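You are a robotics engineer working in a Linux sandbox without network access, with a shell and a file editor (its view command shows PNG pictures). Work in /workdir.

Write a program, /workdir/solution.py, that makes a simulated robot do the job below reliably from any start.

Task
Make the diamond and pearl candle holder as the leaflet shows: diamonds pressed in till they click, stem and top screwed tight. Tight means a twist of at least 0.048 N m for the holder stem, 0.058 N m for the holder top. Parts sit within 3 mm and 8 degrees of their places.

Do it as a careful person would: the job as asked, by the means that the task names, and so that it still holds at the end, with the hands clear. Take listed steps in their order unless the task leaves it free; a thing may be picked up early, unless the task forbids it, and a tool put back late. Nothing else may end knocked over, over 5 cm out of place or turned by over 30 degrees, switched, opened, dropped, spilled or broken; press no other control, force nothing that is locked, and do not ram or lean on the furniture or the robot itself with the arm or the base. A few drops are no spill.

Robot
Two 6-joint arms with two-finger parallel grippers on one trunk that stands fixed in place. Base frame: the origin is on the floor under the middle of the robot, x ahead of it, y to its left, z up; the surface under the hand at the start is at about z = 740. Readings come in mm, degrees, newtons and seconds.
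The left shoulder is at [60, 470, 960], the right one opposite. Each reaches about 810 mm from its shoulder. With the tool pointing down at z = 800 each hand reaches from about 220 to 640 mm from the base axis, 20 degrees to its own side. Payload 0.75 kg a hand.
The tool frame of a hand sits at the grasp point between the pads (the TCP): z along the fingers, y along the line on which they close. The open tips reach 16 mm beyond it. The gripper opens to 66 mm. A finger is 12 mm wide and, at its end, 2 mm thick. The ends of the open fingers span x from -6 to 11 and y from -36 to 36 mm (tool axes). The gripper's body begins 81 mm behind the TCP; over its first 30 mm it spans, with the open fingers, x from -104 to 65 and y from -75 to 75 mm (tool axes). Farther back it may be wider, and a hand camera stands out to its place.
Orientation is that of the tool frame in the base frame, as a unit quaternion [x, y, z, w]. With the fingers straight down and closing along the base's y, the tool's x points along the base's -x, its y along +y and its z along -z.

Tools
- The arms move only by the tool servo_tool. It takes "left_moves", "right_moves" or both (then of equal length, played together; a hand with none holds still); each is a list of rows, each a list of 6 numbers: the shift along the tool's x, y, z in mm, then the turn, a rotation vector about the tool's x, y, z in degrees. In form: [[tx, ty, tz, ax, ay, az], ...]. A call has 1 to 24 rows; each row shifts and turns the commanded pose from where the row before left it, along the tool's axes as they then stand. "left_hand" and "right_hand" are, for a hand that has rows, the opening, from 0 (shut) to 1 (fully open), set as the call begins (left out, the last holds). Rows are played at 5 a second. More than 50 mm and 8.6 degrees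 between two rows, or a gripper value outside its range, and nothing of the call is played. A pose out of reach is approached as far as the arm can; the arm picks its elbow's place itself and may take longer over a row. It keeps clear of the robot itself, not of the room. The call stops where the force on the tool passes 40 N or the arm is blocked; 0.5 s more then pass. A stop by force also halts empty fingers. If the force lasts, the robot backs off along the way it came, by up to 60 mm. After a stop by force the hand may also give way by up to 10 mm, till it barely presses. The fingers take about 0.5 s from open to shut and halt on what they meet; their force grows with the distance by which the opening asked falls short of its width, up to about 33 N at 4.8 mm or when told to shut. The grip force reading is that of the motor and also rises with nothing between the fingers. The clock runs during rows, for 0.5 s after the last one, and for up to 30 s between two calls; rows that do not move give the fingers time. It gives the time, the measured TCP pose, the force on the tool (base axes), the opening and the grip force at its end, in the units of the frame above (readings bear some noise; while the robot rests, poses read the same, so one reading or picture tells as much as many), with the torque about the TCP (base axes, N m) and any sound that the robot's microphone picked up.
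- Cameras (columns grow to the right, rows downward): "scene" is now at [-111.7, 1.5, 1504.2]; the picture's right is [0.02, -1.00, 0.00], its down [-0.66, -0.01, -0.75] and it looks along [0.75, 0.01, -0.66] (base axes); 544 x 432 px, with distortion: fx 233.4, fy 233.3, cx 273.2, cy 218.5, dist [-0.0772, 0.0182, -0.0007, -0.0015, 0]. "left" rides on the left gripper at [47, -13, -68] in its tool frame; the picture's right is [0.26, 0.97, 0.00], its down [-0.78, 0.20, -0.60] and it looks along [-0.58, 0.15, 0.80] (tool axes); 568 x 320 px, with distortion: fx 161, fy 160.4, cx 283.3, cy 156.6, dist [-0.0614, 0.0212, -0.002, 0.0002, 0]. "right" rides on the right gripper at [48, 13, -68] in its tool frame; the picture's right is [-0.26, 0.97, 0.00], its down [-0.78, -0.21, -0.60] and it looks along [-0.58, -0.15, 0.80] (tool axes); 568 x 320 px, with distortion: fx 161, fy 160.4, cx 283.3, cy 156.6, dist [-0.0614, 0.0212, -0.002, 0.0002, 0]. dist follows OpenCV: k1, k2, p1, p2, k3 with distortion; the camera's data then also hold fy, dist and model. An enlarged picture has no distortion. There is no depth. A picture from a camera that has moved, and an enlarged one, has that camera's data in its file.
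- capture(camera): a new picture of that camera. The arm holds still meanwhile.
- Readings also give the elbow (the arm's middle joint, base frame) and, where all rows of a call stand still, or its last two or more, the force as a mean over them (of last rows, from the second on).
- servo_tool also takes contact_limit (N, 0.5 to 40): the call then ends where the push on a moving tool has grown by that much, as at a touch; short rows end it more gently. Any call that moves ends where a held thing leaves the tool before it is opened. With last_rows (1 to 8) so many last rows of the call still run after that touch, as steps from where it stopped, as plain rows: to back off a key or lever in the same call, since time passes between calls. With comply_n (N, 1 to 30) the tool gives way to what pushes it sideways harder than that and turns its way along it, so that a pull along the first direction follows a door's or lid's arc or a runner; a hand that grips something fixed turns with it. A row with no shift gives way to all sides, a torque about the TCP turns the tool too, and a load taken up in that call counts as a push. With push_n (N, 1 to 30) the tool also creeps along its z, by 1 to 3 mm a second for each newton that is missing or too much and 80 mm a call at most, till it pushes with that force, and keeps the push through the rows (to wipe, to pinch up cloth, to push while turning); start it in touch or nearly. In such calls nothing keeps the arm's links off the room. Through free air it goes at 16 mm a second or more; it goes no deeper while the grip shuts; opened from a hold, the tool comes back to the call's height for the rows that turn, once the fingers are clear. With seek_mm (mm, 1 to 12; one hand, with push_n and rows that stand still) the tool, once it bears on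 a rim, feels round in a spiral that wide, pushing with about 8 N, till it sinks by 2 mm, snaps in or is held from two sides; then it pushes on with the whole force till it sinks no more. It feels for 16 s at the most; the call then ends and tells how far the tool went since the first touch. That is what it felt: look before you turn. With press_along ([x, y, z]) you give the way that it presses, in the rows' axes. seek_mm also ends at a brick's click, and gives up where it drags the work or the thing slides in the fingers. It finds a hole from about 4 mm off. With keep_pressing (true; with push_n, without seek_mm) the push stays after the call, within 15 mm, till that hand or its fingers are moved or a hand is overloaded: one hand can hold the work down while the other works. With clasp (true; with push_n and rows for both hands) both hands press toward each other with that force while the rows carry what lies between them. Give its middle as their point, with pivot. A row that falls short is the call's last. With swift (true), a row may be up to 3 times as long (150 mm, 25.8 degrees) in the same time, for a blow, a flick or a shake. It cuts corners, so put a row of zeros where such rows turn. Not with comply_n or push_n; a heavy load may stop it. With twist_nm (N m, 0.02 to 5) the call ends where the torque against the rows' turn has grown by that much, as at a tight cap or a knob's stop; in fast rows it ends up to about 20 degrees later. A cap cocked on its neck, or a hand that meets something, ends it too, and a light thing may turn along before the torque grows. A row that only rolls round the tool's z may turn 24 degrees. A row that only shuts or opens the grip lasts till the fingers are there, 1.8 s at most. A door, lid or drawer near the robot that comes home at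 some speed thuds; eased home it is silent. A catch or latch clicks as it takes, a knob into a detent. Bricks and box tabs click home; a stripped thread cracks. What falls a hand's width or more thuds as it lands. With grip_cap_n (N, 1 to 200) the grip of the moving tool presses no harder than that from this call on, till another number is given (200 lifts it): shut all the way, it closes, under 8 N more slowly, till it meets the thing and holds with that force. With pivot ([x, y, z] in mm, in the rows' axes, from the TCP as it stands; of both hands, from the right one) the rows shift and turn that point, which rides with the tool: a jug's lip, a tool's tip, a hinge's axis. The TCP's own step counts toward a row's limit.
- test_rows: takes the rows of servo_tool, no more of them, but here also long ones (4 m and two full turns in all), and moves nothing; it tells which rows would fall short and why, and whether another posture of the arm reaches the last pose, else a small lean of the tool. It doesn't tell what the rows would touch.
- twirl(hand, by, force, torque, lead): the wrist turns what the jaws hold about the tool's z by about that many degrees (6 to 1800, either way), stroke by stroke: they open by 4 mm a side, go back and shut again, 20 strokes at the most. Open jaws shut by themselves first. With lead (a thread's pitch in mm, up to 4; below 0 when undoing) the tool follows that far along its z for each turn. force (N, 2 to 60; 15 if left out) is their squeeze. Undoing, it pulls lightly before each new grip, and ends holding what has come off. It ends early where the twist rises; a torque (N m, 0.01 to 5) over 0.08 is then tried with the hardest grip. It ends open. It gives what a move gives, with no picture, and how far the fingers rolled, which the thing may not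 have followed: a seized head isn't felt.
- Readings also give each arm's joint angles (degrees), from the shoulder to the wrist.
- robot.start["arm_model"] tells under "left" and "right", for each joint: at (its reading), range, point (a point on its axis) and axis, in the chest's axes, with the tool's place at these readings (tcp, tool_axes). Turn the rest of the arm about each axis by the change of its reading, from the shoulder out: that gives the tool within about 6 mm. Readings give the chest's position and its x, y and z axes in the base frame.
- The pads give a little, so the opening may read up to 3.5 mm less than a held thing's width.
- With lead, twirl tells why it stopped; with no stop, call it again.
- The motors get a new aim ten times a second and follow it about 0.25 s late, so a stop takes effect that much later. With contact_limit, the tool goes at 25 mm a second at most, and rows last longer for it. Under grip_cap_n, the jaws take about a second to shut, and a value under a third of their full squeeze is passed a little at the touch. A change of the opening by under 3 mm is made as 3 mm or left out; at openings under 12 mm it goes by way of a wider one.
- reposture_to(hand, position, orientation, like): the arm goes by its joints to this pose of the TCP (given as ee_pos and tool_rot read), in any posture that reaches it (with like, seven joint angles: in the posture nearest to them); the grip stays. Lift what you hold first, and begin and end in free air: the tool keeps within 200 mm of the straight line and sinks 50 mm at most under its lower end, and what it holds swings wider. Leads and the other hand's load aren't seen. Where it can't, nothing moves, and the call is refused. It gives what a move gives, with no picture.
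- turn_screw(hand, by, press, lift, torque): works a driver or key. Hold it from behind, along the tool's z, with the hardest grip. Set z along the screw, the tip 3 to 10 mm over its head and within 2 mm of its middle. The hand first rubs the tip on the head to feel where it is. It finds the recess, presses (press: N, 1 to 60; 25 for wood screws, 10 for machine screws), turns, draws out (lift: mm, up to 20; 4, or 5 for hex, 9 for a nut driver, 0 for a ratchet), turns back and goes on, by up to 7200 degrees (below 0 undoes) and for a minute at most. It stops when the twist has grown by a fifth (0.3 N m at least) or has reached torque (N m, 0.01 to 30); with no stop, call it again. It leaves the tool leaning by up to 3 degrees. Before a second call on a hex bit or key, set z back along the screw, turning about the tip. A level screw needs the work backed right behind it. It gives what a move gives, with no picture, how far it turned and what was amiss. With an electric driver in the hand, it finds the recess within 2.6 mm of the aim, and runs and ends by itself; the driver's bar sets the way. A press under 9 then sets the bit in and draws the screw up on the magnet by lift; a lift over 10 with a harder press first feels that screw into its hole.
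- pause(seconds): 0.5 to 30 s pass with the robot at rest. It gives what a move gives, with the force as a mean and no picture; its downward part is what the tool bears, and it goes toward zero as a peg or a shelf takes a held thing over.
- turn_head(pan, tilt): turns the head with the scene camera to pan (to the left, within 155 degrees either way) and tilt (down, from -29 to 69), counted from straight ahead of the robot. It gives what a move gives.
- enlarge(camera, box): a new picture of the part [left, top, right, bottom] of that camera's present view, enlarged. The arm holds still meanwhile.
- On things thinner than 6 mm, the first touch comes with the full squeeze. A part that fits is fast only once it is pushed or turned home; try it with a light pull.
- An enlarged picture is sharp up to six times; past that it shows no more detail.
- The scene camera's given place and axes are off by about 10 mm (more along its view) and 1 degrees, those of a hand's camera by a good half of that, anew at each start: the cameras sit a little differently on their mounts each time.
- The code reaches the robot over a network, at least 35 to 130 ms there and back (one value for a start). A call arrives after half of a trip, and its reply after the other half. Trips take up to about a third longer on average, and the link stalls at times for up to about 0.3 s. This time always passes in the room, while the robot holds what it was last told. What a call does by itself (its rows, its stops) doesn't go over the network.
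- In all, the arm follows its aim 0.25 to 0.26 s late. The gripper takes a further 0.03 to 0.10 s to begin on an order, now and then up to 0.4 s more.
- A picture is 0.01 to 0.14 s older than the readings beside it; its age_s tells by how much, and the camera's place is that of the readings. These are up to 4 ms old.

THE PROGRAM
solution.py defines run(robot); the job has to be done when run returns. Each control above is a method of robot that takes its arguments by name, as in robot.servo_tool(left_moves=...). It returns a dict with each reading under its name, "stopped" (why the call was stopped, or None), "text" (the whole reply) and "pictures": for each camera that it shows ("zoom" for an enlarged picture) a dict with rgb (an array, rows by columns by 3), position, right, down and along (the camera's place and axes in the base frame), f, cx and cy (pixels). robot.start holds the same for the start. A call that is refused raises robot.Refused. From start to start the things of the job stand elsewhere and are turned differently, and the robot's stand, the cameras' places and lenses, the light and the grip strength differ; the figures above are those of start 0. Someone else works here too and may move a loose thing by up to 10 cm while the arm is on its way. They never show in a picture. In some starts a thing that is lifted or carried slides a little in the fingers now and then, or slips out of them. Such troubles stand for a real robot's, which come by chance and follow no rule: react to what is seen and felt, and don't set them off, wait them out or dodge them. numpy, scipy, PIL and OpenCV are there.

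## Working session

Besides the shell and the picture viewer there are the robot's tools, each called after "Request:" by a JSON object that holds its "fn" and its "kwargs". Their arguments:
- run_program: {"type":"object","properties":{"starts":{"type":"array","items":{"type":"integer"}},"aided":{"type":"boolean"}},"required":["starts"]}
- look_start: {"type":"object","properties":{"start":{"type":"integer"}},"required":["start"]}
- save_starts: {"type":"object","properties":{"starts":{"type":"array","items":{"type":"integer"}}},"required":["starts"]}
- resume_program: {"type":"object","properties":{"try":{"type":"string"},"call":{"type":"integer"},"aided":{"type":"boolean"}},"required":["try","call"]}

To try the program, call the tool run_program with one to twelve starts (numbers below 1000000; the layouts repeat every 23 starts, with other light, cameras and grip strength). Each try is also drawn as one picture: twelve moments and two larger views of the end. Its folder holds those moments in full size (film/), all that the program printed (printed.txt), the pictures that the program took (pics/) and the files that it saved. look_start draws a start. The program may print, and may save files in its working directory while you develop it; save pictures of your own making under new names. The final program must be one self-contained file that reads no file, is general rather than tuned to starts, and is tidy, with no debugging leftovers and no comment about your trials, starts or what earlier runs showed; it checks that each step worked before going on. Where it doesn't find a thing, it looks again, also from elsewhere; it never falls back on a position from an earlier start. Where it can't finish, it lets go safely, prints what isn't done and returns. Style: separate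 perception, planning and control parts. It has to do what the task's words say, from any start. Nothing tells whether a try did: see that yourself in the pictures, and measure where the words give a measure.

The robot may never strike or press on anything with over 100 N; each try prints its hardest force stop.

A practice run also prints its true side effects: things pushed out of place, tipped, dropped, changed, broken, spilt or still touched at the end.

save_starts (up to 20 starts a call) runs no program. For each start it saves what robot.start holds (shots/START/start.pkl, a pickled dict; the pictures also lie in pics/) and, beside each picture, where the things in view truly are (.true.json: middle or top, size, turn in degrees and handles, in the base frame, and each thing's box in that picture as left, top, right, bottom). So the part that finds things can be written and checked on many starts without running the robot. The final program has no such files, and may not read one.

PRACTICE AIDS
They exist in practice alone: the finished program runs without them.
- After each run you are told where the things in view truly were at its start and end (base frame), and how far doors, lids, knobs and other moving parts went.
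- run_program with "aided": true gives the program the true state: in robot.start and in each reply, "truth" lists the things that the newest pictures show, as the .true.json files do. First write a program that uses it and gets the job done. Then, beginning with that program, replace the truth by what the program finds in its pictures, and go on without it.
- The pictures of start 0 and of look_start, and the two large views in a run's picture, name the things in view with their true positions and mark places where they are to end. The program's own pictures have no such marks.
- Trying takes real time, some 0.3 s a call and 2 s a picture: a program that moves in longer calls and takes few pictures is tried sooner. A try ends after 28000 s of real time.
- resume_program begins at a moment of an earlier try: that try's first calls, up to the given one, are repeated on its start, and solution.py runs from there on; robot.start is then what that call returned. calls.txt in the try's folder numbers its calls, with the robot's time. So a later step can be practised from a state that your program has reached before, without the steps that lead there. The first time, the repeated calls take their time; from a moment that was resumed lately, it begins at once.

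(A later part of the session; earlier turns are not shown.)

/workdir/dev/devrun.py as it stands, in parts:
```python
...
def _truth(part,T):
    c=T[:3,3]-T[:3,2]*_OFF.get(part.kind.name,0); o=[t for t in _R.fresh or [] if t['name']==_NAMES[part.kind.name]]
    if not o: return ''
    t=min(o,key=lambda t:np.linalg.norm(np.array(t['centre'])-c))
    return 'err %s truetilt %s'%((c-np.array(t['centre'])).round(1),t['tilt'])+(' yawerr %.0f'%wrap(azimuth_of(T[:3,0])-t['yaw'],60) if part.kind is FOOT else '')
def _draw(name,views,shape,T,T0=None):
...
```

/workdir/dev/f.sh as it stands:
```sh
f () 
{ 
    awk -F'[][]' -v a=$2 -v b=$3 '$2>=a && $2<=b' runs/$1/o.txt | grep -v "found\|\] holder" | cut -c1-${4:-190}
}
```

Request:
{"fn": "run_program", "kwargs": {"starts": [7,9,11,17,23,24,26,28], "aided": true}}

```text
start 7: the program ran to its end; ended at 1396 s after 809 calls; force stops 0; side effects: none; picture: runs/039_start7/film.png
truly, at the start (base frame, mm): holder foot middle [504.0, -50.0, 749.0], turned -90.0 degrees; large white pearl middle [465.0, -158.0, 762.0], turned 127.0 degrees; large pink pearl middle [520.0, -259.0, 762.0], turned 60.0 degrees; large white pearl middle [452.0, -254.0, 762.0], turned 163.0 degrees; pearl band middle [604.0, -348.0, 759.0], turned -104.0 degrees; votive candle middle [454.0, -396.0, 758.0], turned -179.0 degrees; large diamond middle [438.0, 306.0, 750.0], turned 150.0 degrees; large diamond middle [410.0, 149.0, 753.0], turned -149.0 degrees; large diamond middle [465.0, 118.0, 761.0], turned -90.0 degrees; large diamond middle [486.0, 312.0, 750.0], turned 67.0 degrees; large diamond middle [515.0, 170.0, 761.0], turned -90.0 degrees; large diamond middle [543.0, 47.0, 750.0], turned 117.0 degrees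; holder stem middle [575.0, 170.0, 793.0], turned -90.0 degrees; holder top middle [535.0, -154.0, 776.0], turned 155.0 degrees; diamond stand middle [520.0, 170.0, 747.0], turned -90.0 degrees; pearl stand middle [535.0, -250.0, 750.0], turned -90.0 degrees
truly, at the end (base frame, mm): holder foot middle [344.0, -4.0, 749.0], turned -74.0 degrees; large white pearl middle [345.0, -4.0, 820.0], turned 75.0 degrees; large pink pearl middle [344.0, -4.0, 799.0], turned 45.0 degrees; large white pearl middle [344.0, -4.0, 778.0], turned -138.0 degrees; pearl band middle [344.0, -4.0, 857.0], turned -137.0 degrees; votive candle middle [344.0, -4.0, 878.0], turned 159.0 degrees; large diamond middle [366.0, 18.0, 763.0], turned 59.0 degrees; large diamond middle [353.0, -34.0, 763.0], turned 104.0 degrees; large diamond middle [374.0, -12.0, 763.0], turned -163.0 degrees; large diamond middle [322.0, -26.0, 763.0], turned 177.0 degrees; large diamond middle [314.0, 3.0, 763.0], turned -103.0 degrees; large diamond middle [336.0, 26.0, 763.0], turned -161.0 degrees; holder stem middle [344.0, -4.0, 794.0], turned -133.0 degrees; holder top middle [344.0, -4.0, 854.0], turned -176.0 degrees; pearl stand middle [525.0, -247.0, 750.0], turned -91.0 degrees

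start 9: the program ran to its end; ended at 1387 s after 788 calls; force stops 0; side effects: none; picture: runs/039_start9/film.png
truly, at the start (base frame, mm): holder foot middle [498.0, 15.0, 749.0], turned -37.0 degrees; large white pearl middle [515.0, -171.0, 762.0], turned -21.0 degrees; large pink pearl middle [556.0, -317.0, 750.0], turned 121.0 degrees; large white pearl middle [636.0, -324.0, 750.0], turned 148.0 degrees; pearl band middle [486.0, -239.0, 759.0], turned -37.0 degrees; votive candle middle [579.0, -250.0, 779.0], turned 14.0 degrees; large diamond middle [592.0, 359.0, 750.0], turned 15.0 degrees; large diamond middle [442.0, 143.0, 749.0], turned -92.0 degrees; large diamond middle [515.0, 168.0, 761.0], turned -90.0 degrees; large diamond middle [506.0, 367.0, 750.0], turned -178.0 degrees; large diamond middle [565.0, 220.0, 761.0], turned -90.0 degrees; large diamond middle [643.0, -41.0, 750.0], turned -110.0 degrees; holder stem middle [625.0, 220.0, 793.0], turned -90.0 degrees; holder top middle [634.0, 31.0, 764.0], turned 93.0 degrees; diamond stand middle [570.0, 220.0, 747.0], turned -90.0 degrees
truly, at the end (base frame, mm): holder foot middle [344.0, -2.0, 749.0], turned -58.0 degrees; large white pearl middle [344.0, -3.0, 778.0], turned -13.0 degrees; large pink pearl middle [344.0, -3.0, 799.0], turned 140.0 degrees; pearl band middle [344.0, -2.0, 857.0], turned 80.0 degrees; votive candle middle [344.0, -1.0, 878.0], turned 61.0 degrees; large diamond middle [358.0, 25.0, 763.0], turned 67.0 degrees; large diamond middle [360.0, -28.0, 763.0], turned -108.0 degrees; large diamond middle [375.0, -1.0, 763.0], turned -146.0 degrees; large diamond middle [330.0, -30.0, 763.0], turned 174.0 degrees; large diamond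 middle [313.0, -3.0, 763.0], turned -132.0 degrees; large diamond middle [327.0, 24.0, 763.0], turned -111.0 degrees; holder stem middle [344.0, -2.0, 794.0], turned -152.0 degrees; holder top middle [344.0, -2.0, 854.0], turned 44.0 degrees; diamond stand middle [570.0, 221.0, 747.0], turned -90.0 degrees

start 11: the program ran to its end; ended at 1358 s after 771 calls; force stops 0; side effects: none; picture: runs/039_start11/film.png
truly, at the start (base frame, mm): holder foot middle [463.0, 159.0, 749.0], turned 106.0 degrees; large white pearl middle [451.0, -18.0, 762.0], turned -54.0 degrees; large pink pearl middle [469.0, -225.0, 750.0], turned 172.0 degrees; large white pearl middle [525.0, -195.0, 762.0], turned 36.0 degrees; pearl band middle [436.0, -143.0, 759.0], turned -28.0 degrees; votive candle middle [605.0, -226.0, 767.0], turned 61.0 degrees; large diamond middle [326.0, 367.0, 750.0], turned 24.0 degrees; large diamond middle [412.0, 329.0, 753.0], turned 180.0 degrees; large diamond middle [465.0, 268.0, 761.0], turned -90.0 degrees; large diamond middle [504.0, 436.0, 750.0], turned 53.0 degrees; large diamond middle [515.0, 320.0, 761.0], turned -90.0 degrees; large diamond middle [515.0, 268.0, 761.0], turned -90.0 degrees; holder stem middle [575.0, 320.0, 793.0], turned -90.0 degrees; holder top middle [552.0, 25.0, 763.0], turned -148.0 degrees; diamond stand middle [520.0, 320.0, 747.0], turned -90.0 degrees
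truly, at the end (base frame, mm): holder foot middle [338.0, 10.0, 749.0], turned 89.0 degrees; large white pearl middle [338.0, 10.0, 778.0], turned -44.0 degrees; large pink pearl middle [339.0, 10.0, 799.0], turned -179.0 degrees; large white pearl middle [338.0, 10.0, 820.0], turned -40.0 degrees; pearl band middle [337.0, 10.0, 857.0], turned -89.0 degrees; votive candle middle [338.0, 10.0, 878.0], turned 91.0 degrees; large diamond middle [337.0, -21.0, 763.0], turned 57.0 degrees; large diamond middle [364.0, -6.0, 763.0], turned 109.0 degrees; large diamond middle [365.0, 25.0, 763.0], turned 150.0 degrees; large diamond middle [311.0, -5.0, 763.0], turned -180.0 degrees; large diamond middle [339.0, 41.0, 763.0], turned 152.0 degrees; large diamond middle [311.0, 26.0, 763.0], turned 121.0 degrees; holder stem middle [338.0, 10.0, 794.0], turned -129.0 degrees; holder top middle [338.0, 10.0, 854.0], turned -150.0 degrees; diamond stand middle [519.0, 320.0, 747.0], turned -90.0 degrees
Trying again: no pink pearl is to be had

start 17: the program ran to its end; ended at 1635 s after 873 calls; force stops 0; side effects: none; picture: runs/039_start17/film.png
truly, at the start (base frame, mm): holder foot middle [447.0, -23.0, 749.0], turned -99.0 degrees; large white pearl middle [599.0, -181.0, 762.0], turned -72.0 degrees; large pink pearl middle [457.0, -186.0, 762.0], turned -64.0 degrees; large white pearl middle [541.0, -193.0, 762.0], turned 92.0 degrees; pearl band middle [533.0, -270.0, 759.0], turned -24.0 degrees; votive candle middle [468.0, -355.0, 758.0], turned -3.0 degrees; large diamond middle [436.0, 327.0, 750.0], turned -2.0 degrees; large diamond middle [434.0, 222.0, 754.0], turned -164.0 degrees; large diamond middle [482.0,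 156.0, 761.0], turned -85.0 degrees; large diamond middle [604.0, 340.0, 750.0], turned 143.0 degrees; large diamond middle [527.0, 212.0, 761.0], turned -85.0 degrees; large diamond middle [593.0, 56.0, 750.0], turned -156.0 degrees; holder stem middle [587.0, 217.0, 793.0], turned -85.0 degrees; holder top middle [586.0, -112.0, 776.0], turned 94.0 degrees; diamond stand middle [532.0, 213.0, 747.0], turned -85.0 degrees; pearl stand middle [535.0, -200.0, 750.0], turned -90.0 degrees
truly, at the end (base frame, mm): holder foot middle [352.0, -11.0, 749.0], turned -103.0 degrees; large white pearl middle [352.0, -12.0, 819.0], turned -42.0 degrees; large pink pearl middle [352.0, -11.0, 799.0], turned -7.0 degrees; large white pearl middle [351.0, -11.0, 778.0], turned 103.0 degrees; pearl band middle [352.0, -12.0, 857.0], turned -70.0 degrees; votive candle middle [351.0, -11.0, 877.0], turned 41.0 degrees; large diamond middle [374.0, -32.0, 763.0], turned 86.0 degrees; large diamond middle [345.0, -41.0, 763.0], turned 155.0 degrees; large diamond middle [381.0, -2.0, 763.0], turned -145.0 degrees; large diamond middle [329.0, 10.0, 763.0], turned 40.0 degrees; large diamond middle [322.0, -20.0, 763.0], turned -125.0 degrees; large diamond middle [359.0, 19.0, 763.0], turned 89.0 degrees; holder stem middle [352.0, -11.0, 794.0], turned -130.0 degrees; holder top middle [352.0, -11.0, 854.0], turned 58.0 degrees; diamond stand middle [533.0, 212.0, 747.0], turned -85.0 degrees; pearl stand middle [535.0, -198.0, 750.0], turned -90.0 degrees
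Trying again: no holder top is to be had

start 23: the program ran to its end; ended at 2134 s after 1345 calls; force stops 0; side effects: none; picture: runs/039_start23/film.png
truly, at the start (base frame, mm): holder foot middle [524.0, -93.0, 749.0], turned 24.0 degrees; large white pearl middle [457.0, -255.0, 762.0], turned -80.0 degrees; large pink pearl middle [441.0, -326.0, 762.0], turned 176.0 degrees; large white pearl middle [522.0, -368.0, 762.0], turned -18.0 degrees; pearl band middle [602.0, -350.0, 759.0], turned -80.0 degrees; votive candle middle [540.0, -424.0, 767.0], turned 127.0 degrees; large diamond middle [505.0, 285.0, 750.0], turned -106.0 degrees; large diamond middle [474.0, 121.0, 761.0], turned -91.0 degrees; large diamond middle [344.0, 57.0, 750.0], turned -37.0 degrees; large diamond middle [485.0, 211.0, 753.0], turned 117.0 degrees; large diamond middle [423.0, 141.0, 750.0], turned -111.0 degrees; large diamond middle [523.0, 68.0, 761.0], turned -91.0 degrees; holder stem middle [584.0, 119.0, 793.0], turned -91.0 degrees; holder top middle [566.0, -268.0, 776.0], turned -34.0 degrees; diamond stand middle [529.0, 120.0, 747.0], turned -91.0 degrees; pearl stand middle [536.0, -303.0, 750.0], turned -80.0 degrees
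truly, at the end (base frame, mm): holder foot middle [311.0, -33.0, 749.0], turned 47.0 degrees; large white pearl middle [311.0, -33.0, 778.0], turned -52.0 degrees; large pink pearl middle [311.0, -33.0, 799.0], turned -140.0 degrees; large white pearl middle [311.0, -33.0, 820.0], turned 31.0 degrees; pearl band middle [311.0, -33.0, 857.0], turned -10.0 degrees; votive candle middle [311.0, -33.0, 878.0], turned -171.0 degrees; large diamond middle [302.0, -3.0, 763.0], turned -160.0 degrees; large diamond middle [290.0, -56.0, 763.0], turned 130.0 degrees; large diamond middle [332.0, -10.0, 763.0], turned 78.0 degrees; large diamond middle [281.0, -26.0, 763.0], turned 34.0 degrees; large diamond middle [341.0, -40.0, 763.0], turned 79.0 degrees; large diamond middle [295.0, 140.0, 749.0], turned -56.0 degrees; holder stem middle [311.0, -33.0, 794.0], turned -141.0 degrees; holder top middle [311.0, -33.0, 854.0], turned 75.0 degrees; pearl stand middle [536.0, -302.0, 750.0], turned -81.0 degrees
Trying again: moving the left arm: the held thing has left the tool
Trying again: the diamond does not go into its place
Trying again: the diamond does not go into its place
Trying again: the diamond does not go into its place
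Trying again: the diamond does not go into its place
Trying again: the diamond does not go into its place
Trying again: the diamond does not go into its place
Trying again: reaching for the holder stem: something is in the way
Trying again: lifting the white pearl: the held thing has left the tool
Trying again: moving the right arm: the held thing has left the tool
Trying again: lifting the holder top: the held thing has left the tool
While clearing the hands: moving the right arm: stopped in row 5 (right hand): the held thing left the tool; the commanded pose is now the measured one

start 24: the program ran to its end; ended at 1716 s after 990 calls; force stops 0; side effects: none; picture: runs/039_start24/film.png
truly, at the start (base frame, mm): holder foot middle [555.0, -149.0, 749.0], turned 65.0 degrees; large white pearl middle [465.0, -290.0, 762.0], turned -90.0 degrees; large pink pearl middle [465.0, -350.0, 762.0], turned -90.0 degrees; large white pearl middle [557.0, -350.0, 762.0], turned 107.0 degrees; pearl band middle [582.0, -436.0, 759.0], turned 28.0 degrees; votive candle middle [462.0, -491.0, 767.0], turned 34.0 degrees; large diamond middle [508.0, 174.0, 750.0], turned 160.0 degrees; large diamond middle [409.0, -15.0, 750.0], turned 147.0 degrees; large diamond middle [465.0, 18.0, 761.0], turned -90.0 degrees; large diamond middle [556.0, 243.0, 750.0], turned 74.0 degrees; large diamond middle [515.0, 70.0, 761.0], turned -90.0 degrees; large diamond middle [531.0, -36.0, 749.0], turned -131.0 degrees; holder stem middle [575.0, 70.0, 793.0], turned -90.0 degrees; holder top middle [541.0, -286.0, 776.0], turned 99.0 degrees; diamond stand middle [520.0, 70.0, 747.0], turned -90.0 degrees
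truly, at the end (base frame, mm): holder foot middle [338.0, -15.0, 749.0], turned 102.0 degrees; large white pearl middle [338.0, -16.0, 778.0], turned -154.0 degrees; large pink pearl middle [338.0, -15.0, 799.0], turned 23.0 degrees; pearl band middle [338.0, -15.0, 857.0], turned 2.0 degrees; votive candle middle [337.0, -14.0, 878.0], turned 59.0 degrees; large diamond middle [367.0, -25.0, 763.0], turned 80.0 degrees; large diamond middle [361.0, 6.0, 763.0], turned -92.0 degrees; large diamond middle [344.0, -45.0, 763.0], turned -99.0 degrees; large diamond middle [308.0, -5.0, 763.0], turned 67.0 degrees; large diamond middle [315.0, -36.0, 763.0], turned -106.0 degrees; large diamond middle [331.0, 15.0, 763.0], turned -86.0 degrees; holder stem middle [338.0, -15.0, 794.0], turned -146.0 degrees; holder top middle [338.0, -15.0, 854.0], turned 127.0 degrees; pearl stand middle [534.0, -350.0, 750.0], turned -90.0 degrees
Trying again: moving the left arm: the held thing has left the tool
Trying again: moving the right arm: the held thing has left the tool
Trying again: moving the right arm: the held thing has left the tool
Trying again: moving the right arm: the held thing has left the tool

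start 26: the program ran to its end; ended at 2112 s after 1169 calls; force stops 0; side effects: none; picture: runs/039_start26/film.png
truly, at the start (base frame, mm): holder foot middle [469.0, -4.0, 749.0], turned -172.0 degrees; large white pearl middle [493.0, -122.0, 762.0], turned -108.0 degrees; large pink pearl middle [587.0, -206.0, 762.0], turned -138.0 degrees; large white pearl middle [483.0, -356.0, 750.0], turned 44.0 degrees; pearl band middle [584.0, -313.0, 755.0], turned 134.0 degrees; votive candle middle [506.0, -267.0, 779.0], turned 104.0 degrees; large diamond middle [599.0, 356.0, 749.0], turned -87.0 degrees; large diamond middle [465.0, 220.0, 761.0], turned -90.0 degrees; large diamond middle [465.0, 168.0, 761.0], turned -90.0 degrees; large diamond middle [457.0, 335.0, 749.0], turned 53.0 degrees; large diamond middle [626.0, 168.0, 753.0], turned -34.0 degrees; large diamond middle [515.0, 168.0, 761.0], turned -90.0 degrees; holder stem middle [575.0, 220.0, 793.0], turned -90.0 degrees; holder top middle [520.0, 107.0, 764.0], turned -113.0 degrees; diamond stand middle [520.0, 220.0, 747.0], turned -90.0 degrees
truly, at the end (base frame, mm): holder foot middle [343.0, 4.0, 749.0], turned -153.0 degrees; large white pearl middle [343.0, 4.0, 778.0], turned -156.0 degrees; large pink pearl middle [343.0, 3.0, 799.0], turned -120.0 degrees; large white pearl middle [207.0, 149.0, 751.0], turned -45.0 degrees; pearl band middle [584.0, -313.0, 755.0], turned 134.0 degrees; votive candle middle [506.0, -267.0, 779.0], turned 104.0 degrees; large diamond middle [344.0, 35.0, 763.0], turned -127.0 degrees; large diamond middle [341.0, -27.0, 763.0], turned -132.0 degrees; large diamond middle [370.0, 18.0, 763.0], turned -168.0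 degrees; large diamond middle [369.0, -13.0, 763.0], turned 4.0 degrees; large diamond middle [316.0, 20.0, 763.0], turned -60.0 degrees; large diamond middle [315.0, -11.0, 763.0], turned -166.0 degrees; holder stem middle [343.0, 4.0, 794.0], turned -96.0 degrees; holder top middle [520.0, 107.0, 764.0], turned -113.0 degrees; diamond stand middle [520.0, 221.0, 747.0], turned -90.0 degrees; pearl stand middle [536.0, -203.0, 750.0], turned -85.0 degrees
Trying again: moving the left arm: the held thing has left the tool
Trying again: moving the right arm: the held thing has left the tool
Trying again: bringing the pink pearl to its place: the held thing has left the tool
Trying again: no pink pearl is to be had
Trying again: no pink pearl is to be had
Trying again: no pink pearl is to be had
Trying again: no pink pearl is to be had
Trying again: no pink pearl is to be had
Trying again: no pink pearl is to be had
Trying again: no pink pearl is to be had
Trying again: no pink pearl is to be had
Trying again: no pink pearl is to be had
Trying again: no pink pearl is to be had
Trying again: no pink pearl is to be had
Not done: pink pearl, white pearl, holder top, pearl band, candle

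start 28: the program ran to its end; ended at 2981 s after 1696 calls; force stops 0; side effects: none; picture: runs/039_start28/film.png
truly, at the start (base frame, mm): holder foot middle [527.0, 36.0, 749.0], turned -88.0 degrees; large white pearl middle [514.0, -55.0, 751.0], turned 177.0 degrees; large pink pearl middle [395.0, -278.0, 750.0], turned 127.0 degrees; large white pearl middle [452.0, -327.0, 750.0], turned 86.0 degrees; pearl band middle [537.0, -269.0, 759.0], turned -150.0 degrees; votive candle middle [590.0, -192.0, 779.0], turned 135.0 degrees; large diamond middle [497.0, 351.0, 750.0], turned -9.0 degrees; large diamond middle [465.0, 220.0, 761.0], turned -90.0 degrees; large diamond middle [333.0, 171.0, 750.0], turned 5.0 degrees; large diamond middle [574.0, 340.0, 750.0], turned 53.0 degrees; large diamond middle [515.0, 220.0, 761.0], turned -90.0 degrees; large diamond middle [515.0, 168.0, 761.0], turned -90.0 degrees; holder stem middle [575.0, 220.0, 793.0], turned -90.0 degrees; holder top middle [569.0, -104.0, 776.0], turned -46.0 degrees; diamond stand middle [520.0, 220.0, 747.0], turned -90.0 degrees; pearl stand middle [535.0, -200.0, 750.0], turned -90.0 degrees
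truly, at the end (base frame, mm): holder foot middle [339.0, 8.0, 749.0], turned -102.0 degrees; large white pearl middle [339.0, 8.0, 820.0], turned -17.0 degrees; large pink pearl middle [340.0, 8.0, 799.0], turned 38.0 degrees; large white pearl middle [339.0, 8.0, 778.0], turned 36.0 degrees; pearl band middle [339.0, 8.0, 857.0], turned 143.0 degrees; votive candle middle [349.0, 10.0, 892.0], turned 139.0 degrees; large diamond middle [316.0, 29.0, 764.0], turned 90.0 degrees; large diamond middle [332.0, -22.0, 763.0], turned -163.0 degrees; large diamond middle [362.0, -13.0, 763.0], turned 65.0 degrees; large diamond middle [346.0, 38.0, 763.0], turned 172.0 degrees; large diamond middle [368.0, 17.0, 763.0], turned -176.0 degrees; large diamond middle [309.0, -1.0, 763.0], turned -117.0 degrees; holder stem middle [339.0, 8.0, 794.0], turned 75.0 degrees; holder top middle [339.0, 8.0, 854.0], turned 1.0 degrees; diamond stand middle [519.0, 222.0, 747.0], turned -89.0 degrees; pearl stand middle [535.0, -200.0, 750.0], turned -90.0 degrees
Trying again: lifting the holder stem: the held thing has left the tool
Trying again: the holder stem is not in its place
Trying again: the holder stem is not in its place
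Trying again: lifting the white pearl: the held thing has left the tool
Trying again: the white pearl does not go into its place
Trying again: the white pearl does not go into its place
Trying again: lifting the holder top: the held thing has left the tool
Trying again: looking at the holder: the held thing has left the tool
Trying again: no candle is to be had
Trying again: no candle is to be had
Trying again: no candle is to be had
Trying again: no candle is to be had
Trying again: no candle is to be had
Trying again: no candle is to be had
Trying again: no candle is to be had
Trying again: no candle is to be had
Trying again: no candle is to be had
Trying again: no candle is to be had
Trying again: no candle is to be had
Not done: candle
```

```bash
cd /workdir; grep -n "STEP\|DROP\|TROUBLE" runs/039_start23/o.txt | cut -c1-150
```

```text
1:[0] === STEP 0 None t 0 cpu 0 wall 0
22:[68] === STEP 1 diamond t 150 cpu 8 wall 113
56:[113] DROP diamond at [322.71 -65.03 786.59]
57:[115] TROUBLE moving the left arm: the held thing has left the tool 
86:[156] === STEP 2 diamond t 293 cpu 33 wall 272
121:[205] === STEP 3 diamond t 371 cpu 48 wall 375
154:[254] === STEP 4 diamond t 458 cpu 71 wall 474
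186:[306] === STEP 5 diamond t 574 cpu 113 wall 612
227:[387] TROUBLE the diamond does not go into its place 
253:[435] TROUBLE the diamond does not go into its place 
287:[521] TROUBLE the diamond does not go into its place 
313:[596] TROUBLE the diamond does not go into its place 
337:[640] === STEP 6 diamond t 1004 cpu 162 wall 1131
369:[702] TROUBLE the diamond does not go into its place 
394:[760] TROUBLE the diamond does not go into its place 
429:[825] === STEP 7 holder stem t 1278 cpu 207 wall 1471
458:[898] TROUBLE reaching for the holder stem: something is in the way 
487:[973] === STEP 8 white pearl t 1534 cpu 230 wall 1751
500:[993] DROP white pearl at [ 459.82 -256.72  780.33]
501:[995] TROUBLE lifting the white pearl: the held thing has left the tool 
521:[1032] === STEP 9 pink pearl t 1620 cpu 247 wall 1845
534:[1055] DROP pink pearl at [263.39 -90.2  862.32]
535:[1057] TROUBLE moving the right arm: the held thing has left the tool 
554:[1093] === STEP 10 white pearl t 1705 cpu 266 wall 1929
572:[1127] === STEP 11 holder top t 1750 cpu 277 wall 1977
582:[1148] DROP holder top at [ 569.11 -269.43  784.54]
583:[1150] TROUBLE lifting the holder top: the held thing has left the tool 
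584:[1152] TROUBLE moving the right arm: stopped in row 5 (right hand): the held thing left the tool; the commanded pose is now the measured one 
626:[1269] === STEP 12 pearl band t 2007 cpu 303 wall 2325
642:[1303] === STEP 13 candle t 2064 cpu 319 wall 2392
```

View /workdir/runs/039_start23/film.png

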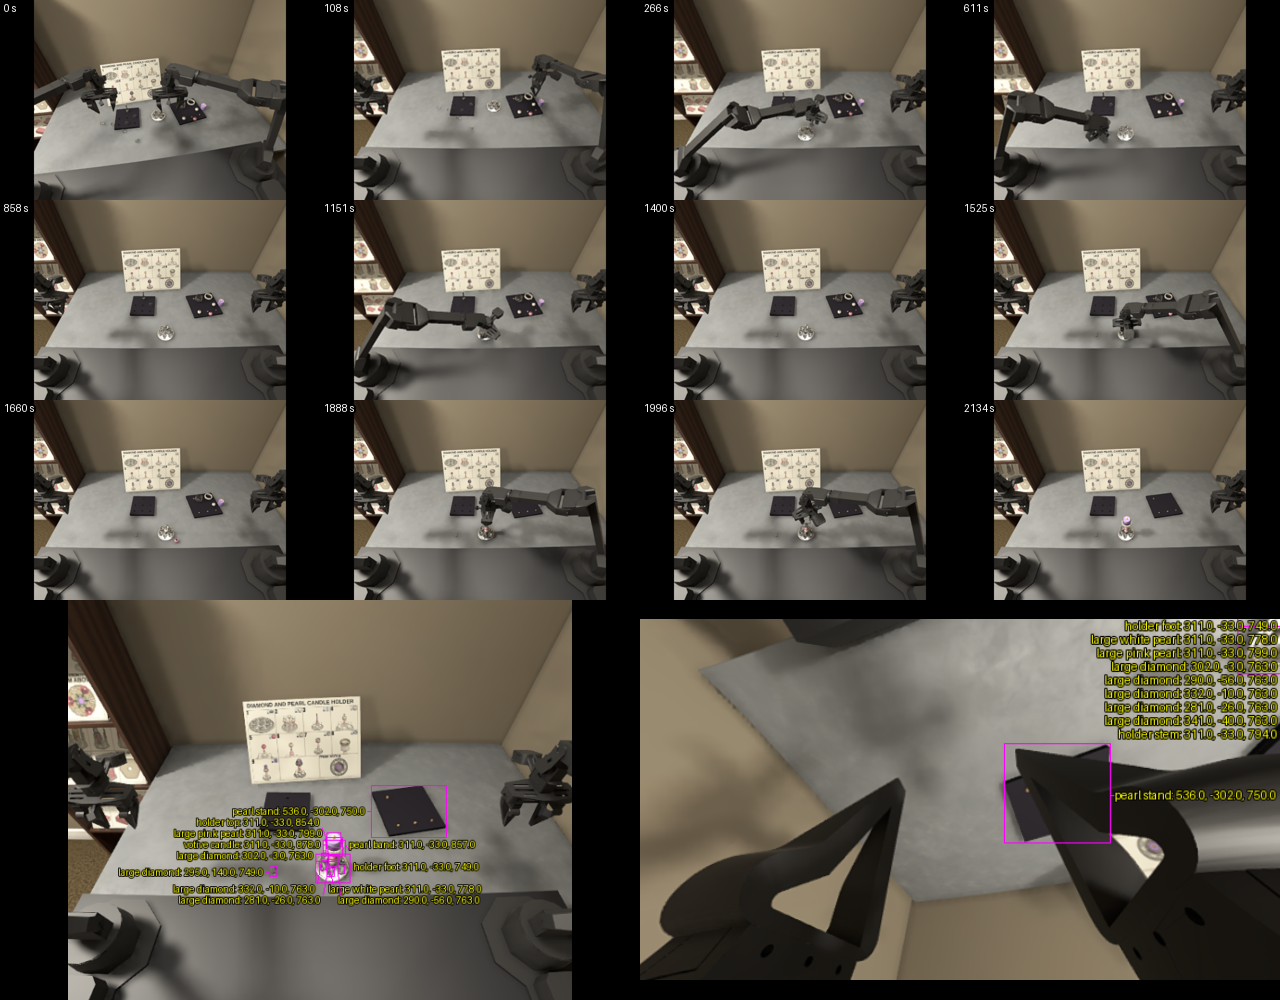

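```bash
cd /workdir; sed -n '186,428p' runs/039_start23/o.txt | grep -v "\] grasp\|shut\|reach reach\|confirm\|inspect" | sed -E 's/ +/ /g; s/truetilt/tt/; s/0 deg //' | cut -c1-135 | head -150
```

```text
[306] === STEP 5 diamond t 574 cpu 113 wall 612
[317] holder (0.57, array([313.46, -32.69, 739.61])) (0.57, array([313.47, -32.69, 739.6 ]))
[317] found candle 0.42 [ 542.93 -426.64 759.58]
[317] found pink pearl 0.49 [ 443.55 -328.26 762.25]
[317] found pearl band 0.33 [ 605.44 -353.01 758.62]
[317] found holder top 0.32 [ 568.61 -270.81 775.8 ]
[317] found holder stem 0.45 [587.35 115.72 791.94]
[317] found white pearl 0.59 [ 459.46 -257.83 762.01]
[317] found white pearl 0.58 [ 525.36 -370.7 762.09]
[317] found diamond 0.23 [507.99 284.96 750.82]
[317] found diamond 0.21 [526.79 65.46 764.44]
[321] as pearl 0.35
[329] held sup 0.91 n 134 at [502.8 290.5 792.5] tilt 88 moved [-0.1 -0.1 -0.1] 1 deg err [ 2.9 -3.9 0.4] tt 90
[332] reach putting the diamond down [-0.53 1.4 0.56] None
[339] as pearl 0.35
[347] held sup 0.63 n 160 at [289.4 -92.8 793.1] tilt 17 moved [ 1. 0.1 -1.1] 1 deg err [ 1.1 -1.8 -1.4] tt 18
[349] holder sup 0.43 n 569 at [312.5 -33. 738.7] tilt 0 moved [-1. -0.3 -1.3] err [ 1.5 -3. -1.3] tt 0 yawerr 0
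[352] over miss [-0.2 -0. 0.4] F [-3.7, 3.4, 3.9] gap 20.4 
[353] in miss [-0.8 -3.4 0.7] F [-3.6, 6.5, 11.9] gap 20.4 
[361] over miss [ 0.1 -0.3 0.4] F [1.4, 0.8, 4.7] gap 20.4 
[362] in miss [-0.3 -5.5 0.7] F [-3.5, 7.1, 10.0] gap 20.4 
[364] over miss [ 0.5 -0.3 -0.4] F [-4.1, 8.5, 4.2] gap 20.4 
[365] in miss [ 0.9 -2. 0.4] F [-7.3, 13.8, 13.4] gap 20.4 
[369] over miss [-0.2 -0.7 0.2] F [-2.9, 8.2, 3.4] gap 20.4 
[370] in miss [-0.5 -3.6 0.5] F [-5.2, 8.8, 10.5] gap 20.4 
[372] over miss [-0.7 -0. -0.4] F [1.1, -0.6, 2.9] gap 20.4 
[373] in miss [ 0.3 -3. -0.4] F [-4.5, 9.2, 9.7] gap 20.4 
[379] over miss [ 0.1 -0.3 -0.7] F [1.2, -1.6, 3.5] gap 20.4 
[380] in miss [-0.1 -3.7 0.5] F [-3.6, 8.8, 11.0] gap 20.4 
[384] over miss [ 0.1 -0.3 0.6] F [-1.4, 3.1, 4.8] gap 20.4 
[385] in miss [-1.1 -3.7 0. ] F [-2.9, 2.3, 8.3] gap 20.4 
[387] TROUBLE the diamond does not go into its place 
[398] holder (0.56, array([313.69, -32.9 , 739.52])) (0.56, array([313.68, -32.9 , 739.53]))
[398] found candle 0.42 [ 542.95 -426.65 759.57]
[398] found pink pearl 0.49 [ 443.53 -328.26 762.26]
[398] found pearl band 0.34 [ 605.42 -353.01 758.64]
[398] found holder top 0.33 [ 568.58 -270.8 775.8 ]
[398] found holder stem 0.46 [587.41 115.71 791.95]
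[398] found white pearl 0.59 [ 459.46 -257.85 762.03]
[398] found white pearl 0.58 [ 525.35 -370.72 762.09]
[398] found diamond 0.2 [525.15 65.62 765.62]
[401] held sup 0.76 n 161 at [289.9 -96.5 794.1] tilt 17 moved [ 0. -0.1 -0.1] 1 deg err [ 0.8 -2.5 -1.3] tt 19
[403] holder sup 0.43 n 571 at [312.4 -33.4 738.6] tilt 0 moved [-1.3 -0.5 -1.4] err [ 1.4 -3.4 -1.4] tt 0 yawerr -0
[406] over miss [-0.5 -0.1 -0.1] F [-3.9, 7.6, 4.4] gap 20.4 
[407] in miss [-0.3 -2.9 0.5] F [-4.1, 6.7, 10.6] gap 20.4 
[409] over miss [-0.1 -0.8 0.2] F [-4.9, 7.0, 4.5] gap 20.4 
[410] in miss [ 0.5 -3.1 0.7] F [-2.2, 3.0, 10.3] gap 20.4 
[414] over miss [0. 0.3 0.6] F [-4.5, 6.5, 6.1] gap 20.4 
[415] in miss [-0.9 -3.6 0.6] F [-4.4, 8.3, 10.6] gap 20.4 
[417] over miss [0.3 0.1 0.2] F [-4.6, 8.4, 2.3] gap 20.4 
[418] in miss [ 1.2 -3.7 0.7] F [-4.0, 8.3, 9.7] gap 20.4 
[426] over miss [0.7 0.1 0.7] F [-4.6, 6.5, 5.0] gap 20.4 
[427] in miss [ 0.4 -4. 0.7] F [-4.8, 6.5, 9.2] gap 20.4 
[429] over miss [0.6 0.5 0.9] F [-0.4, 1.6, 3.2] gap 20.4 
[430] in miss [ 0.5 -2.3 -0. ] F [-5.9, 10.9, 11.6] gap 20.4 
[432] over miss [0.5 0.5 0.3] F [-5.0, 8.1, 3.4] gap 20.4 
[433] in miss [ 0.2 -3.6 0.7] F [-4.5, 8.0, 9.9] gap 20.4 
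[435] TROUBLE the diamond does not go into its place 
[439] reach putting the diamond down [-0.25 -0.04 -0.17] None
[452] holder (0.56, array([313.76, -33.04, 739.5 ])) (0.56, array([313.76, -33.04, 739.52]))
[452] found candle 0.42 [ 542.99 -426.64 759.53]
[452] found pink pearl 0.49 [ 443.55 -328.26 762.25]
[452] found pearl band 0.33 [ 605.44 -353.01 758.61]
[452] found holder top 0.33 [ 568.58 -270.78 775.8 ]
[452] found holder stem 0.47 [587.29 115.71 791.93]
[452] found white pearl 0.59 [ 459.47 -257.83 762.02]
[452] found white pearl 0.58 [ 525.36 -370.72 762.09]
[452] found diamond 0.2 [526.86 65.43 764.46]
[452] found diamond 0.15 [296.99 137.18 750.83]
[457] as pearl 0.3
[465] held sup 0.72 n 170 at [ 278.2 -110.6 792.3] tilt 14 moved [ 0.1 -0. -0.2] 2 deg err [ 0.5 -2.1 -1.2] tt 15
[467] holder sup 0.47 n 595 at [312.6 -33.4 738.7] tilt 0 moved [-1.2 -0.4 -1.3] err [ 1.6 -3.4 -1.3] tt 0 yawerr -0
[475] over miss [ 1.7 -3.3 3.2] F [0.6, -1.7, 4.6] gap 20.4 
[476] in miss [ 1.5 -7. 3.8] F [-0.1, -2.7, 10.0] gap 20.4 
[484] over miss [ 0.6 -0.7 2.9] F [-2.1, 2.2, 5.9] gap 20.4 
[485] in miss [-0.2 -6.6 2.4] F [-3.9, 5.6, 8.6] gap 20.4 
[493] over miss [ 1.4 -2.5 4. ] F [0.3, -1.6, 6.1] gap 20.4 
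[494] in miss [ 2.4 -6. 5.2] F [0.3, 0.6, 11.0] gap 20.4 
[497] over miss [0.6 0.2 2.1] F [-3.7, 8.7, 5.9] gap 20.4 
[498] in miss [-3.9 -5.7 0.9] F [-3.4, 5.3, 10.4] gap 20.4 
[506] over miss [ 0.1 -2.1 2.9] F [0.8, -1.4, 5.0] gap 20.4 
[507] in miss [-2.9 -6.7 0.8] F [-4.3, 6.7, 7.9] gap 20.4 
[515] over miss [-1.4 -1.7 2.2] F [-2.1, 1.9, 7.5] gap 20.4 
[516] in miss [-3.5 -5.8 2.6] F [-1.7, 0.5, 10.4] gap 20.4 
[518] over miss [-0.6 -0.4 1.3] F [-1.9, 6.5, 1.3] gap 20.4 
[519] in miss [-2.3 -5.3 0.8] F [-5.1, 6.2, 10.2] gap 20.4 
[521] TROUBLE the diamond does not go into its place 
[532] holder (0.56, array([313.86, -33.09, 739.61])) (0.56, array([313.87, -33.08, 739.59]))
[532] found candle 0.42 [ 542.91 -426.63 759.59]
[532] found pink pearl 0.49 [ 443.55 -328.26 762.26]
[532] found pearl band 0.34 [ 605.43 -353. 758.64]
[532] found holder top 0.32 [ 568.58 -270.81 775.8 ]
[532] found holder stem 0.47 [587.37 115.69 791.93]
[532] found white pearl 0.59 [ 459.47 -257.84 762.02]
[532] found white pearl 0.58 [ 525.33 -370.71 762.1 ]
[532] found diamond 0.21 [520.4 64.99 771.43]
[535] held sup 0.72 n 169 at [293.4 -95.7 787.9] tilt 14 moved [-0.1 0. -0.1] 1 deg err [ 1. -2.9 -0.6] tt 16
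[537] holder sup 0.49 n 584 at [312.6 -33.4 738.7] tilt 0 moved [-1.2 -0.3 -1.3] err [ 1.6 -3.3 -1.3] tt 0 yawerr -0
[544] over miss [-3.4 -3.1 0.7] F [-3.1, 3.9, 4.5] gap 20.4 
[545] in miss [-4.4 -6.6 0.9] F [-2.7, 2.5, 11.9] gap 20.4 
[553] over miss [ 1.1 -0.6 3.8] F [-1.2, 3.1, 8.7] gap 20.4 
[554] in miss [ 0. -6.9 7.5] F [-3.1, 6.8, 15.7] gap 20.4 
[563] over miss [-4.1 -0.7 -0.6] F [-2.7, 3.5, 4.1] gap 20.4 
[564] in miss [-3.6 -5.1 0.7] F [-3.7, 4.7, 12.3] gap 20.4 
[572] over miss [ 0.9 -1.3 4. ] F [-1.8, 3.1, 7.8] gap 20.4 
[573] in miss [-0. -9.3 7.1] F [-3.4, 5.4, 11.7] gap 20.4 
[582] over miss [-0.8 -2.7 1.2] F [0.5, -2.2, 3.3] gap 20.4 
[583] in miss [-2.2 -6.2 1. ] F [-2.1, 1.4, 10.6] gap 20.4 
[589] over miss [-0.5 -0.4 4.1] F [-1.2, -0.2, 6.2] gap 20.4 
[590] in miss [-1.8 -6.4 0.9] F [-2.5, 4.5, 7.9] gap 20.4 
[593] over miss [-0.6 -0.5 2.2] F [-2.3, 4.0, 6.3] gap 20.4 
[594] in miss [-4. -4.5 1. ] F [-4.6, 8.0, 12.5] gap 20.4 
[596] TROUBLE the diamond does not go into its place 
[600] reach putting the diamond down [-1.06 0.68 0.16] None
[613] holder (0.54, array([315.01, -32.54, 739.53])) (0.54, array([315.01, -32.55, 739.53]))
[613] found candle 0.42 [ 542.97 -426.63 759.55]
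[613] found pink pearl 0.5 [ 443.55 -328.25 762.25]
[613] found pearl band 0.33 [ 605.43 -353.01 758.63]
[613] found holder top 0.32 [ 568.56 -270.79 775.82]
[613] found holder stem 0.46 [587.39 115.73 791.94]
[613] found white pearl 0.59 [ 459.45 -257.82 762.02]
[613] found white pearl 0.58 [ 525.36 -370.71 762.08]
[613] found diamond 0.21 [526.3 64.58 765.66]
[613] found diamond 0.12 [299.38 138.65 750.85]
[618] as pearl 0.35
[626] held sup 0.68 n 163 at [ 289.5 -102.6 793.1] tilt 17 moved [ 0.4 0. -0.2] err [ 0.9 -1.7 -1.4] tt 18
[628] holder sup 0.44 n 586 at [313.9 -33.2 739.1] tilt 0 moved [-1.1 -0.6 -0.9] err [ 1.9 -3.1 -0.9] tt 0 yawerr -1
[635] over miss [-0.5 0.1 -0.2] F [-3.7, 9.7, 2.7] gap 20.4 
[636] in miss [-0.3 -0.7 -5.5] F [0.2, 3.6, 3.4] gap 20.4 
[637] press 15 [-3.4, 7.0, 19.0] [-0.29 0.25 -2.53] snap
[637] down miss [-0.5 -0.4 -1.3] F [-3.4, 7.0, 19.0] gap 20.4 
[640] === STEP 6 diamond t 1004 cpu 162 wall 1131
[651] holder (0.52, array([314.99, -32.6 , 739.51])) (0.53, array([315.1 , -32.64, 739.42]))
[651] found candle 0.41 [ 543.01 -426.67 759.67]
[651] found pink pearl 0.49 [ 443.53 -328.25 762.26]
[651] found pearl band 0.34 [ 605.43 -353.03 758.62]
[651] found holder top 0.33 [ 568.57 -270.8 775.82]
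[651] found holder stem 0.46 [587.33 115.71 791.93]
[651] found white pearl 0.59 [ 459.45 -257.82 762.02]
[651] found white pearl 0.58 [ 525.36 -370.72 762.09]
[651] found diamond 0.21 [526.23 64.52 765.64]
[655] as pearl 0.31
[666] held sup 0.68 n 172 at [352.2 -77.1 793.1] tilt 6 moved [ 0.8 0. -0.8] 1 deg err [-0.1 -3. -0.4] tt 7
[668] holder sup 0.59 n 528 at [313.8 -33.1 738.9] tilt 0 moved [-1.2 -0.5 -1.1] err [ 1.7 -3.1 -1.1] tt 0 yawerr 0
[669] over miss [ 0.3 -0.5 -0.7] F [0.6, -0.8, 4.7] gap 20.4 
[670] in miss [ 0.5 -4.3 2.6] F [-2.3, 1.4, 12.2] gap 20.4 
[678] over miss [-0.9 1. -0.3] F [-3.2, 9.2, 2.6] gap 20.4 
[679] in miss [-1.2 -3. 0.5] F [-3.3, 11.1, 9.5] gap 20.4 
[681] over miss [-0.7 -0. -0.8] F [-4.0, 10.2, 1.9] gap 20.4 
[682] in miss [ 0.1 -5.7 1. ] F [-1.7, 2.9, 7.0] gap 20.4 
```

```bash
cd /workdir; flt() { grep -v "\] grasp\|shut\|reach reach\|found [^d]\|as pearl\|over miss\|\] holder (" | sed -E 's/ +/ /g; s/truetilt/tt/; s/0 deg //' | cut -c1-135; }; declare -f flt >> dev/f.sh; sed -n '48,86p' runs/039_start23/o.txt | flt; echo ...;  sed -n '369,470p' runs/039_start23/o.txt | flt; grep "press" runs/039_start23/o.txt
```

```text
[100] inspect diamond sup 0.16 n 261 at [316.2 34.8 750.1] tilt 63 moved [-20.7 -21.5 -6.9] 65 deg err [-94.5 -57.1 -0.5] tt 63
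[104] inspect diamond sup 0.66 n 350 at [475.9 117. 764.6] tilt 0 moved [-0.7 -0.1 -1.4] 113 deg err [ 1.9 -4.1 0. ] tt 0
[106] confirm sup 0.78 n 183 at [475.5 116.8 765. ] tilt 1 moved [-0.4 -0.1 0.4] 1 deg err [ 1.5 -4.2 0.4] tt 0
[112] held sup 0.73 n 167 at [ 336.4 -100.3 790.9] tilt 7 moved [-0.5 0. -0. ] 1 deg err [-0. -3.1 -0.7] tt 6
[113] DROP diamond at [322.71 -65.03 786.59]
[115] TROUBLE moving the left arm: the held thing has left the tool 
[127] found diamond 0.29 [491.32 210.95 750.77]
[127] found diamond 0.27 [508.26 284.46 751.02]
[127] found diamond 0.23 [410.08 94.68 750.81]
[127] found diamond 0.22 [526.24 64.58 765.67]
[127] found diamond 0.1 [ 580.37 -236.83 762.89]
[132] inspect diamond sup 0.67 n 430 at [410.6 93.9 749.7] tilt 62 moved [ 0.5 -0.8 -1.1] 3 deg err [ 2. -4. -1.] tt 63
[134] confirm sup 0.77 n 213 at [410.7 93.8 750.3] tilt 63 moved [ 0.1 -0. 0.6] err [ 2.2 -4. -0.4] tt 63
[140] held sup 0.73 n 153 at [352.7 -85.8 792.8] tilt 21 moved [ 1. 0. -0.1] 3 deg err [ 0.4 -2.6 -0.6] tt 20
[142] holder sup 0.58 n 545 at [311.2 -34.7 738.9] tilt 0 moved [-1.4 -0.5 -1.1] err [ 1.2 -3.7 -1.1] tt 0 yawerr -0
[147] in miss [-0. -0.9 -3.2] F [-6.2, 16.5, 12.3] gap 20.4 
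[148] funnel miss [ 0.1 -0.9 -6.1] F [-1.0, 4.1, 12.6] gap 20.4 
[149] press 15 [-1.0, 2.3, 22.5] [ 0.8 0.08 -1.24] 
[150] press 6 [0.7, -0.4, 28.9] [ 0.88 0.18 -1.35] 
[151] press 6 [1.2, -0.2, 35.2] [ 0.94 0.24 -1.46] snap
[151] down miss [ 0.9 -0.6 -0.9] F [1.2, -0.2, 35.2] gap 20.4 
[156] === STEP 2 diamond t 293 cpu 33 wall 272
...
[702] TROUBLE the diamond does not go into its place 
[716] held sup 0.67 n 170 at [ 288.5 -105.5 791.5] tilt 7 moved [-0.4 0.2 0.6] 1 deg err [ 1.3 -2.2 -1. ] tt 7
[718] holder sup 0.56 n 564 at [314. -33.3 738.6] tilt 1 moved [-1.1 -0.4 -1.4] 1 deg err [ 0.9 -3.2 -1.4] tt 0 yawerr -0
[722] in miss [-0.9 -2.2 0.4] F [-4.0, 8.7, 10.6] gap 20.4 
[727] in miss [-0.2 -4.3 1.2] F [-1.5, 2.9, 8.6] gap 20.4 
[736] in miss [-0.8 -1.8 -0.2] F [-4.1, 6.6, 10.8] gap 20.4 
[739] in miss [-0.1 -4.5 0.8] F [-3.4, 7.2, 9.2] gap 20.4 
[748] in miss [ 0.2 -1.3 0.8] F [-5.5, 11.9, 16.1] gap 20.4 
[751] in miss [ 1.1 -1.9 -0.2] F [-1.3, 3.0, 13.3] gap 20.4 
[758] in miss [-0.1 -2.5 3.4] F [-4.1, 7.3, 15.7] gap 20.4 
[760] TROUBLE the diamond does not go into its place 
[764] reach putting the diamond down [ 0.76 -0.17 0.45] None
[777] found diamond 0.11 [ 581.87 -237.46 762.93]
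[777] found diamond 0.11 [ 581.87 -237.46 762.93]
[782] onholder diamond sup 0.49 n 387 at [311.6 -49. 762.6] tilt 134 moved [0. 0. 0.] err [ 3. -1. 0.1] tt 132
[786] inspect diamond sup 0.47 n 404 at [311.6 -49. 762.3] tilt 115 moved [-0. 0. -0.3] 19 deg err [ 3.5 -0.6 -1.2] tt 132
[790] inspect diamond sup 0.62 n 379 at [311.4 -49.4 762.1] tilt 131 moved [-0.2 -0.4 -0.1] 16 deg err [ 2.9 -1.3 -0.5] tt 132
[792] confirm sup 0.78 n 196 at [311.7 -48.9 762.5] tilt 131 moved [0.3 0.4 0.4] err [ 3.2 -0.9 -0.1] tt 132
[798] held sup 0.76 n 142 at [ 358.4 -106.5 793.3] tilt 131 moved [ 0.3 0.6 -0.4] 1 deg err [ 2.8 -1.5 0.7] tt 132
[802] reach putting the diamond down [ 1.28 -0.82 0.8 ] None
[809] inspect diamond sup 0.54 n 439 at [ 471.4 -499.7 751.1] tilt 63 moved [-9.9 1.1 -1.4] 47 deg err [ 1.3 -0.2 0.5] tt 63
[811] confirm sup 0.73 n 211 at [ 471.5 -499.7 751.3] tilt 62 moved [ 0.1 -0. 0.2] 1 deg err [ 1.4 -0.1 0.7] tt 63
[817] held sup 0.77 n 159 at [294.7 33.1 792.6] tilt 18 moved [ 0.4 -0. -0.5] 2 deg err [ 3.5 -1.7 0.2] tt 18
[819] holder sup 0.50 n 611 at [315.7 -31.6 739.9] tilt 0 moved [ 0.3 1.7 -0.1] err [ 2.8 -1.6 -0.1] tt 0 yawerr -0
[821] in miss [ 0.3 -0.7 -6.7] F [1.9, 1.2, 3.6] gap 20.4 
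[822] press 15 [-3.0, -4.0, 20.2] [ 0.45 0.74 -1.4 ] snap
[822] down miss [ 0.8 0. -1.4] F [-3.0, -4.0, 20.2] gap 20.7 
[825] === STEP 7 holder stem t 1278 cpu 207 wall 1471
[842] inspect holder stem sup 0.85 n 616 at [585.7 114.3 792.9] tilt 0 moved [-1.6 -1.5 0.9] err [ 1.7 -4.7 -0.1] tt 0
[844] confirm sup 0.77 n 201 at [585.5 114.5 793.1] tilt 0 moved [-0.3 0.3 0.2] err [ 1.5 -4.5 0.1] tt 0
[850] held sup 0.81 n 139 at [342.1 105.7 816.4] tilt 2 moved [-0.4 0.1 3.3] 2 deg err [ 2.1 -4.3 -3.6] tt 0
[852] holder sup 0.58 n 378 at [314. -34.4 739.4] tilt 0 moved [-1.2 -0.7 -0.6] err [ 1.1 -3.4 -0.6] tt 0 yawerr 0
[861] in miss [ 0.9 -2.8 -3.5] F [-0.5, 0.1, 6.9] gap 6.6 
[870] in miss [-0.1 -0.6 -5.2] F [-0.4, 0.5, 3.4] gap 6.6 
[871] down miss [ 0.2 -0.7 -1.4] F [0.1, 1.9, 9.4] gap 6.6 
[877] holder sup 0.54 n 910 at [314.7 -34.2 739.1] tilt 0 moved [ 0.7 0.1 -0.3] err [ 1.7 -3.3 -0.9] tt 0 yawerr 0
[878] sits sup 0.80 n 308 at [314.2 -34.6 797.1] tilt 0 moved [-0.3 -0. -0. ] err [ 1.2 -3.6 -0.9] tt 0
[880] holder sup 0.57 n 858 at [314.3 -34.1 738.2] tilt 0 moved [-0.4 0.2 -0.9] err [ 1.3 -3.1 -1.8] tt 0 yawerr 0
[887] stroke 309 2.73 [310.8 -31.3 814.1] F [4.4, -6.4, 16.3] Mz 0.05 gap 6.6 foot [313.0, -31.0, 749.0] yaw 47 t0 stem [313.0, -31.0, 
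[893] holder sup 0.53 n 801 at [314.3 -34. 739.1] tilt 1 moved [ 0.9 -0.5 0.9] err [ 1.3 -3.1 -0.9] tt 0 yawerr 1
[898] TROUBLE reaching for the holder stem: something is in the way 
[913] holder sup 0.57 n 897 at [316.2 -32.7 740.4] tilt 0 moved [0.7 0.8 0.4] err [ 3.2 -1.6 0.4] tt 0 yawerr 0
[914] sits sup 0.76 n 308 at [316.1 -32.4 797.9] tilt 1 moved [-0. 0. 0.5] err [ 3.1 -1.4 0.9] tt 0
[917] holder sup 0.55 n 853 at [315.7 -33.2 739.4] tilt 1 moved [-0.5 -0.5 -1. ] 1 deg err [ 2.8 -2.1 -0.6] tt 0 yawerr 0
[149]   press 15 [-1.0, 2.3, 22.5] [ 0.8   0.08 -1.24] 
[150]   press 6 [0.7, -0.4, 28.9] [ 0.88  0.18 -1.35] 
[151]   press 6 [1.2, -0.2, 35.2] [ 0.94  0.24 -1.46] snap
[201]   press 15 [0.7, 0.5, 16.9] [-0.17  0.31 -1.51] 
[202]   press 6 [1.5, 1.6, 23.2] [ 0.23 -0.31 -2.41] snap
[251]   press 15 [-4.2, 6.9, 18.3] [ 0.57  0.29 -1.4 ] snap
[303]   press 15 [-3.9, 6.5, 18.2] [ 0.3   0.58 -1.59] snap
[637]   press 15 [-3.4, 7.0, 19.0] [-0.29  0.25 -2.53] snap
[822]   press 15 [-3.0, -4.0, 20.2] [ 0.45  0.74 -1.4 ] snap
```

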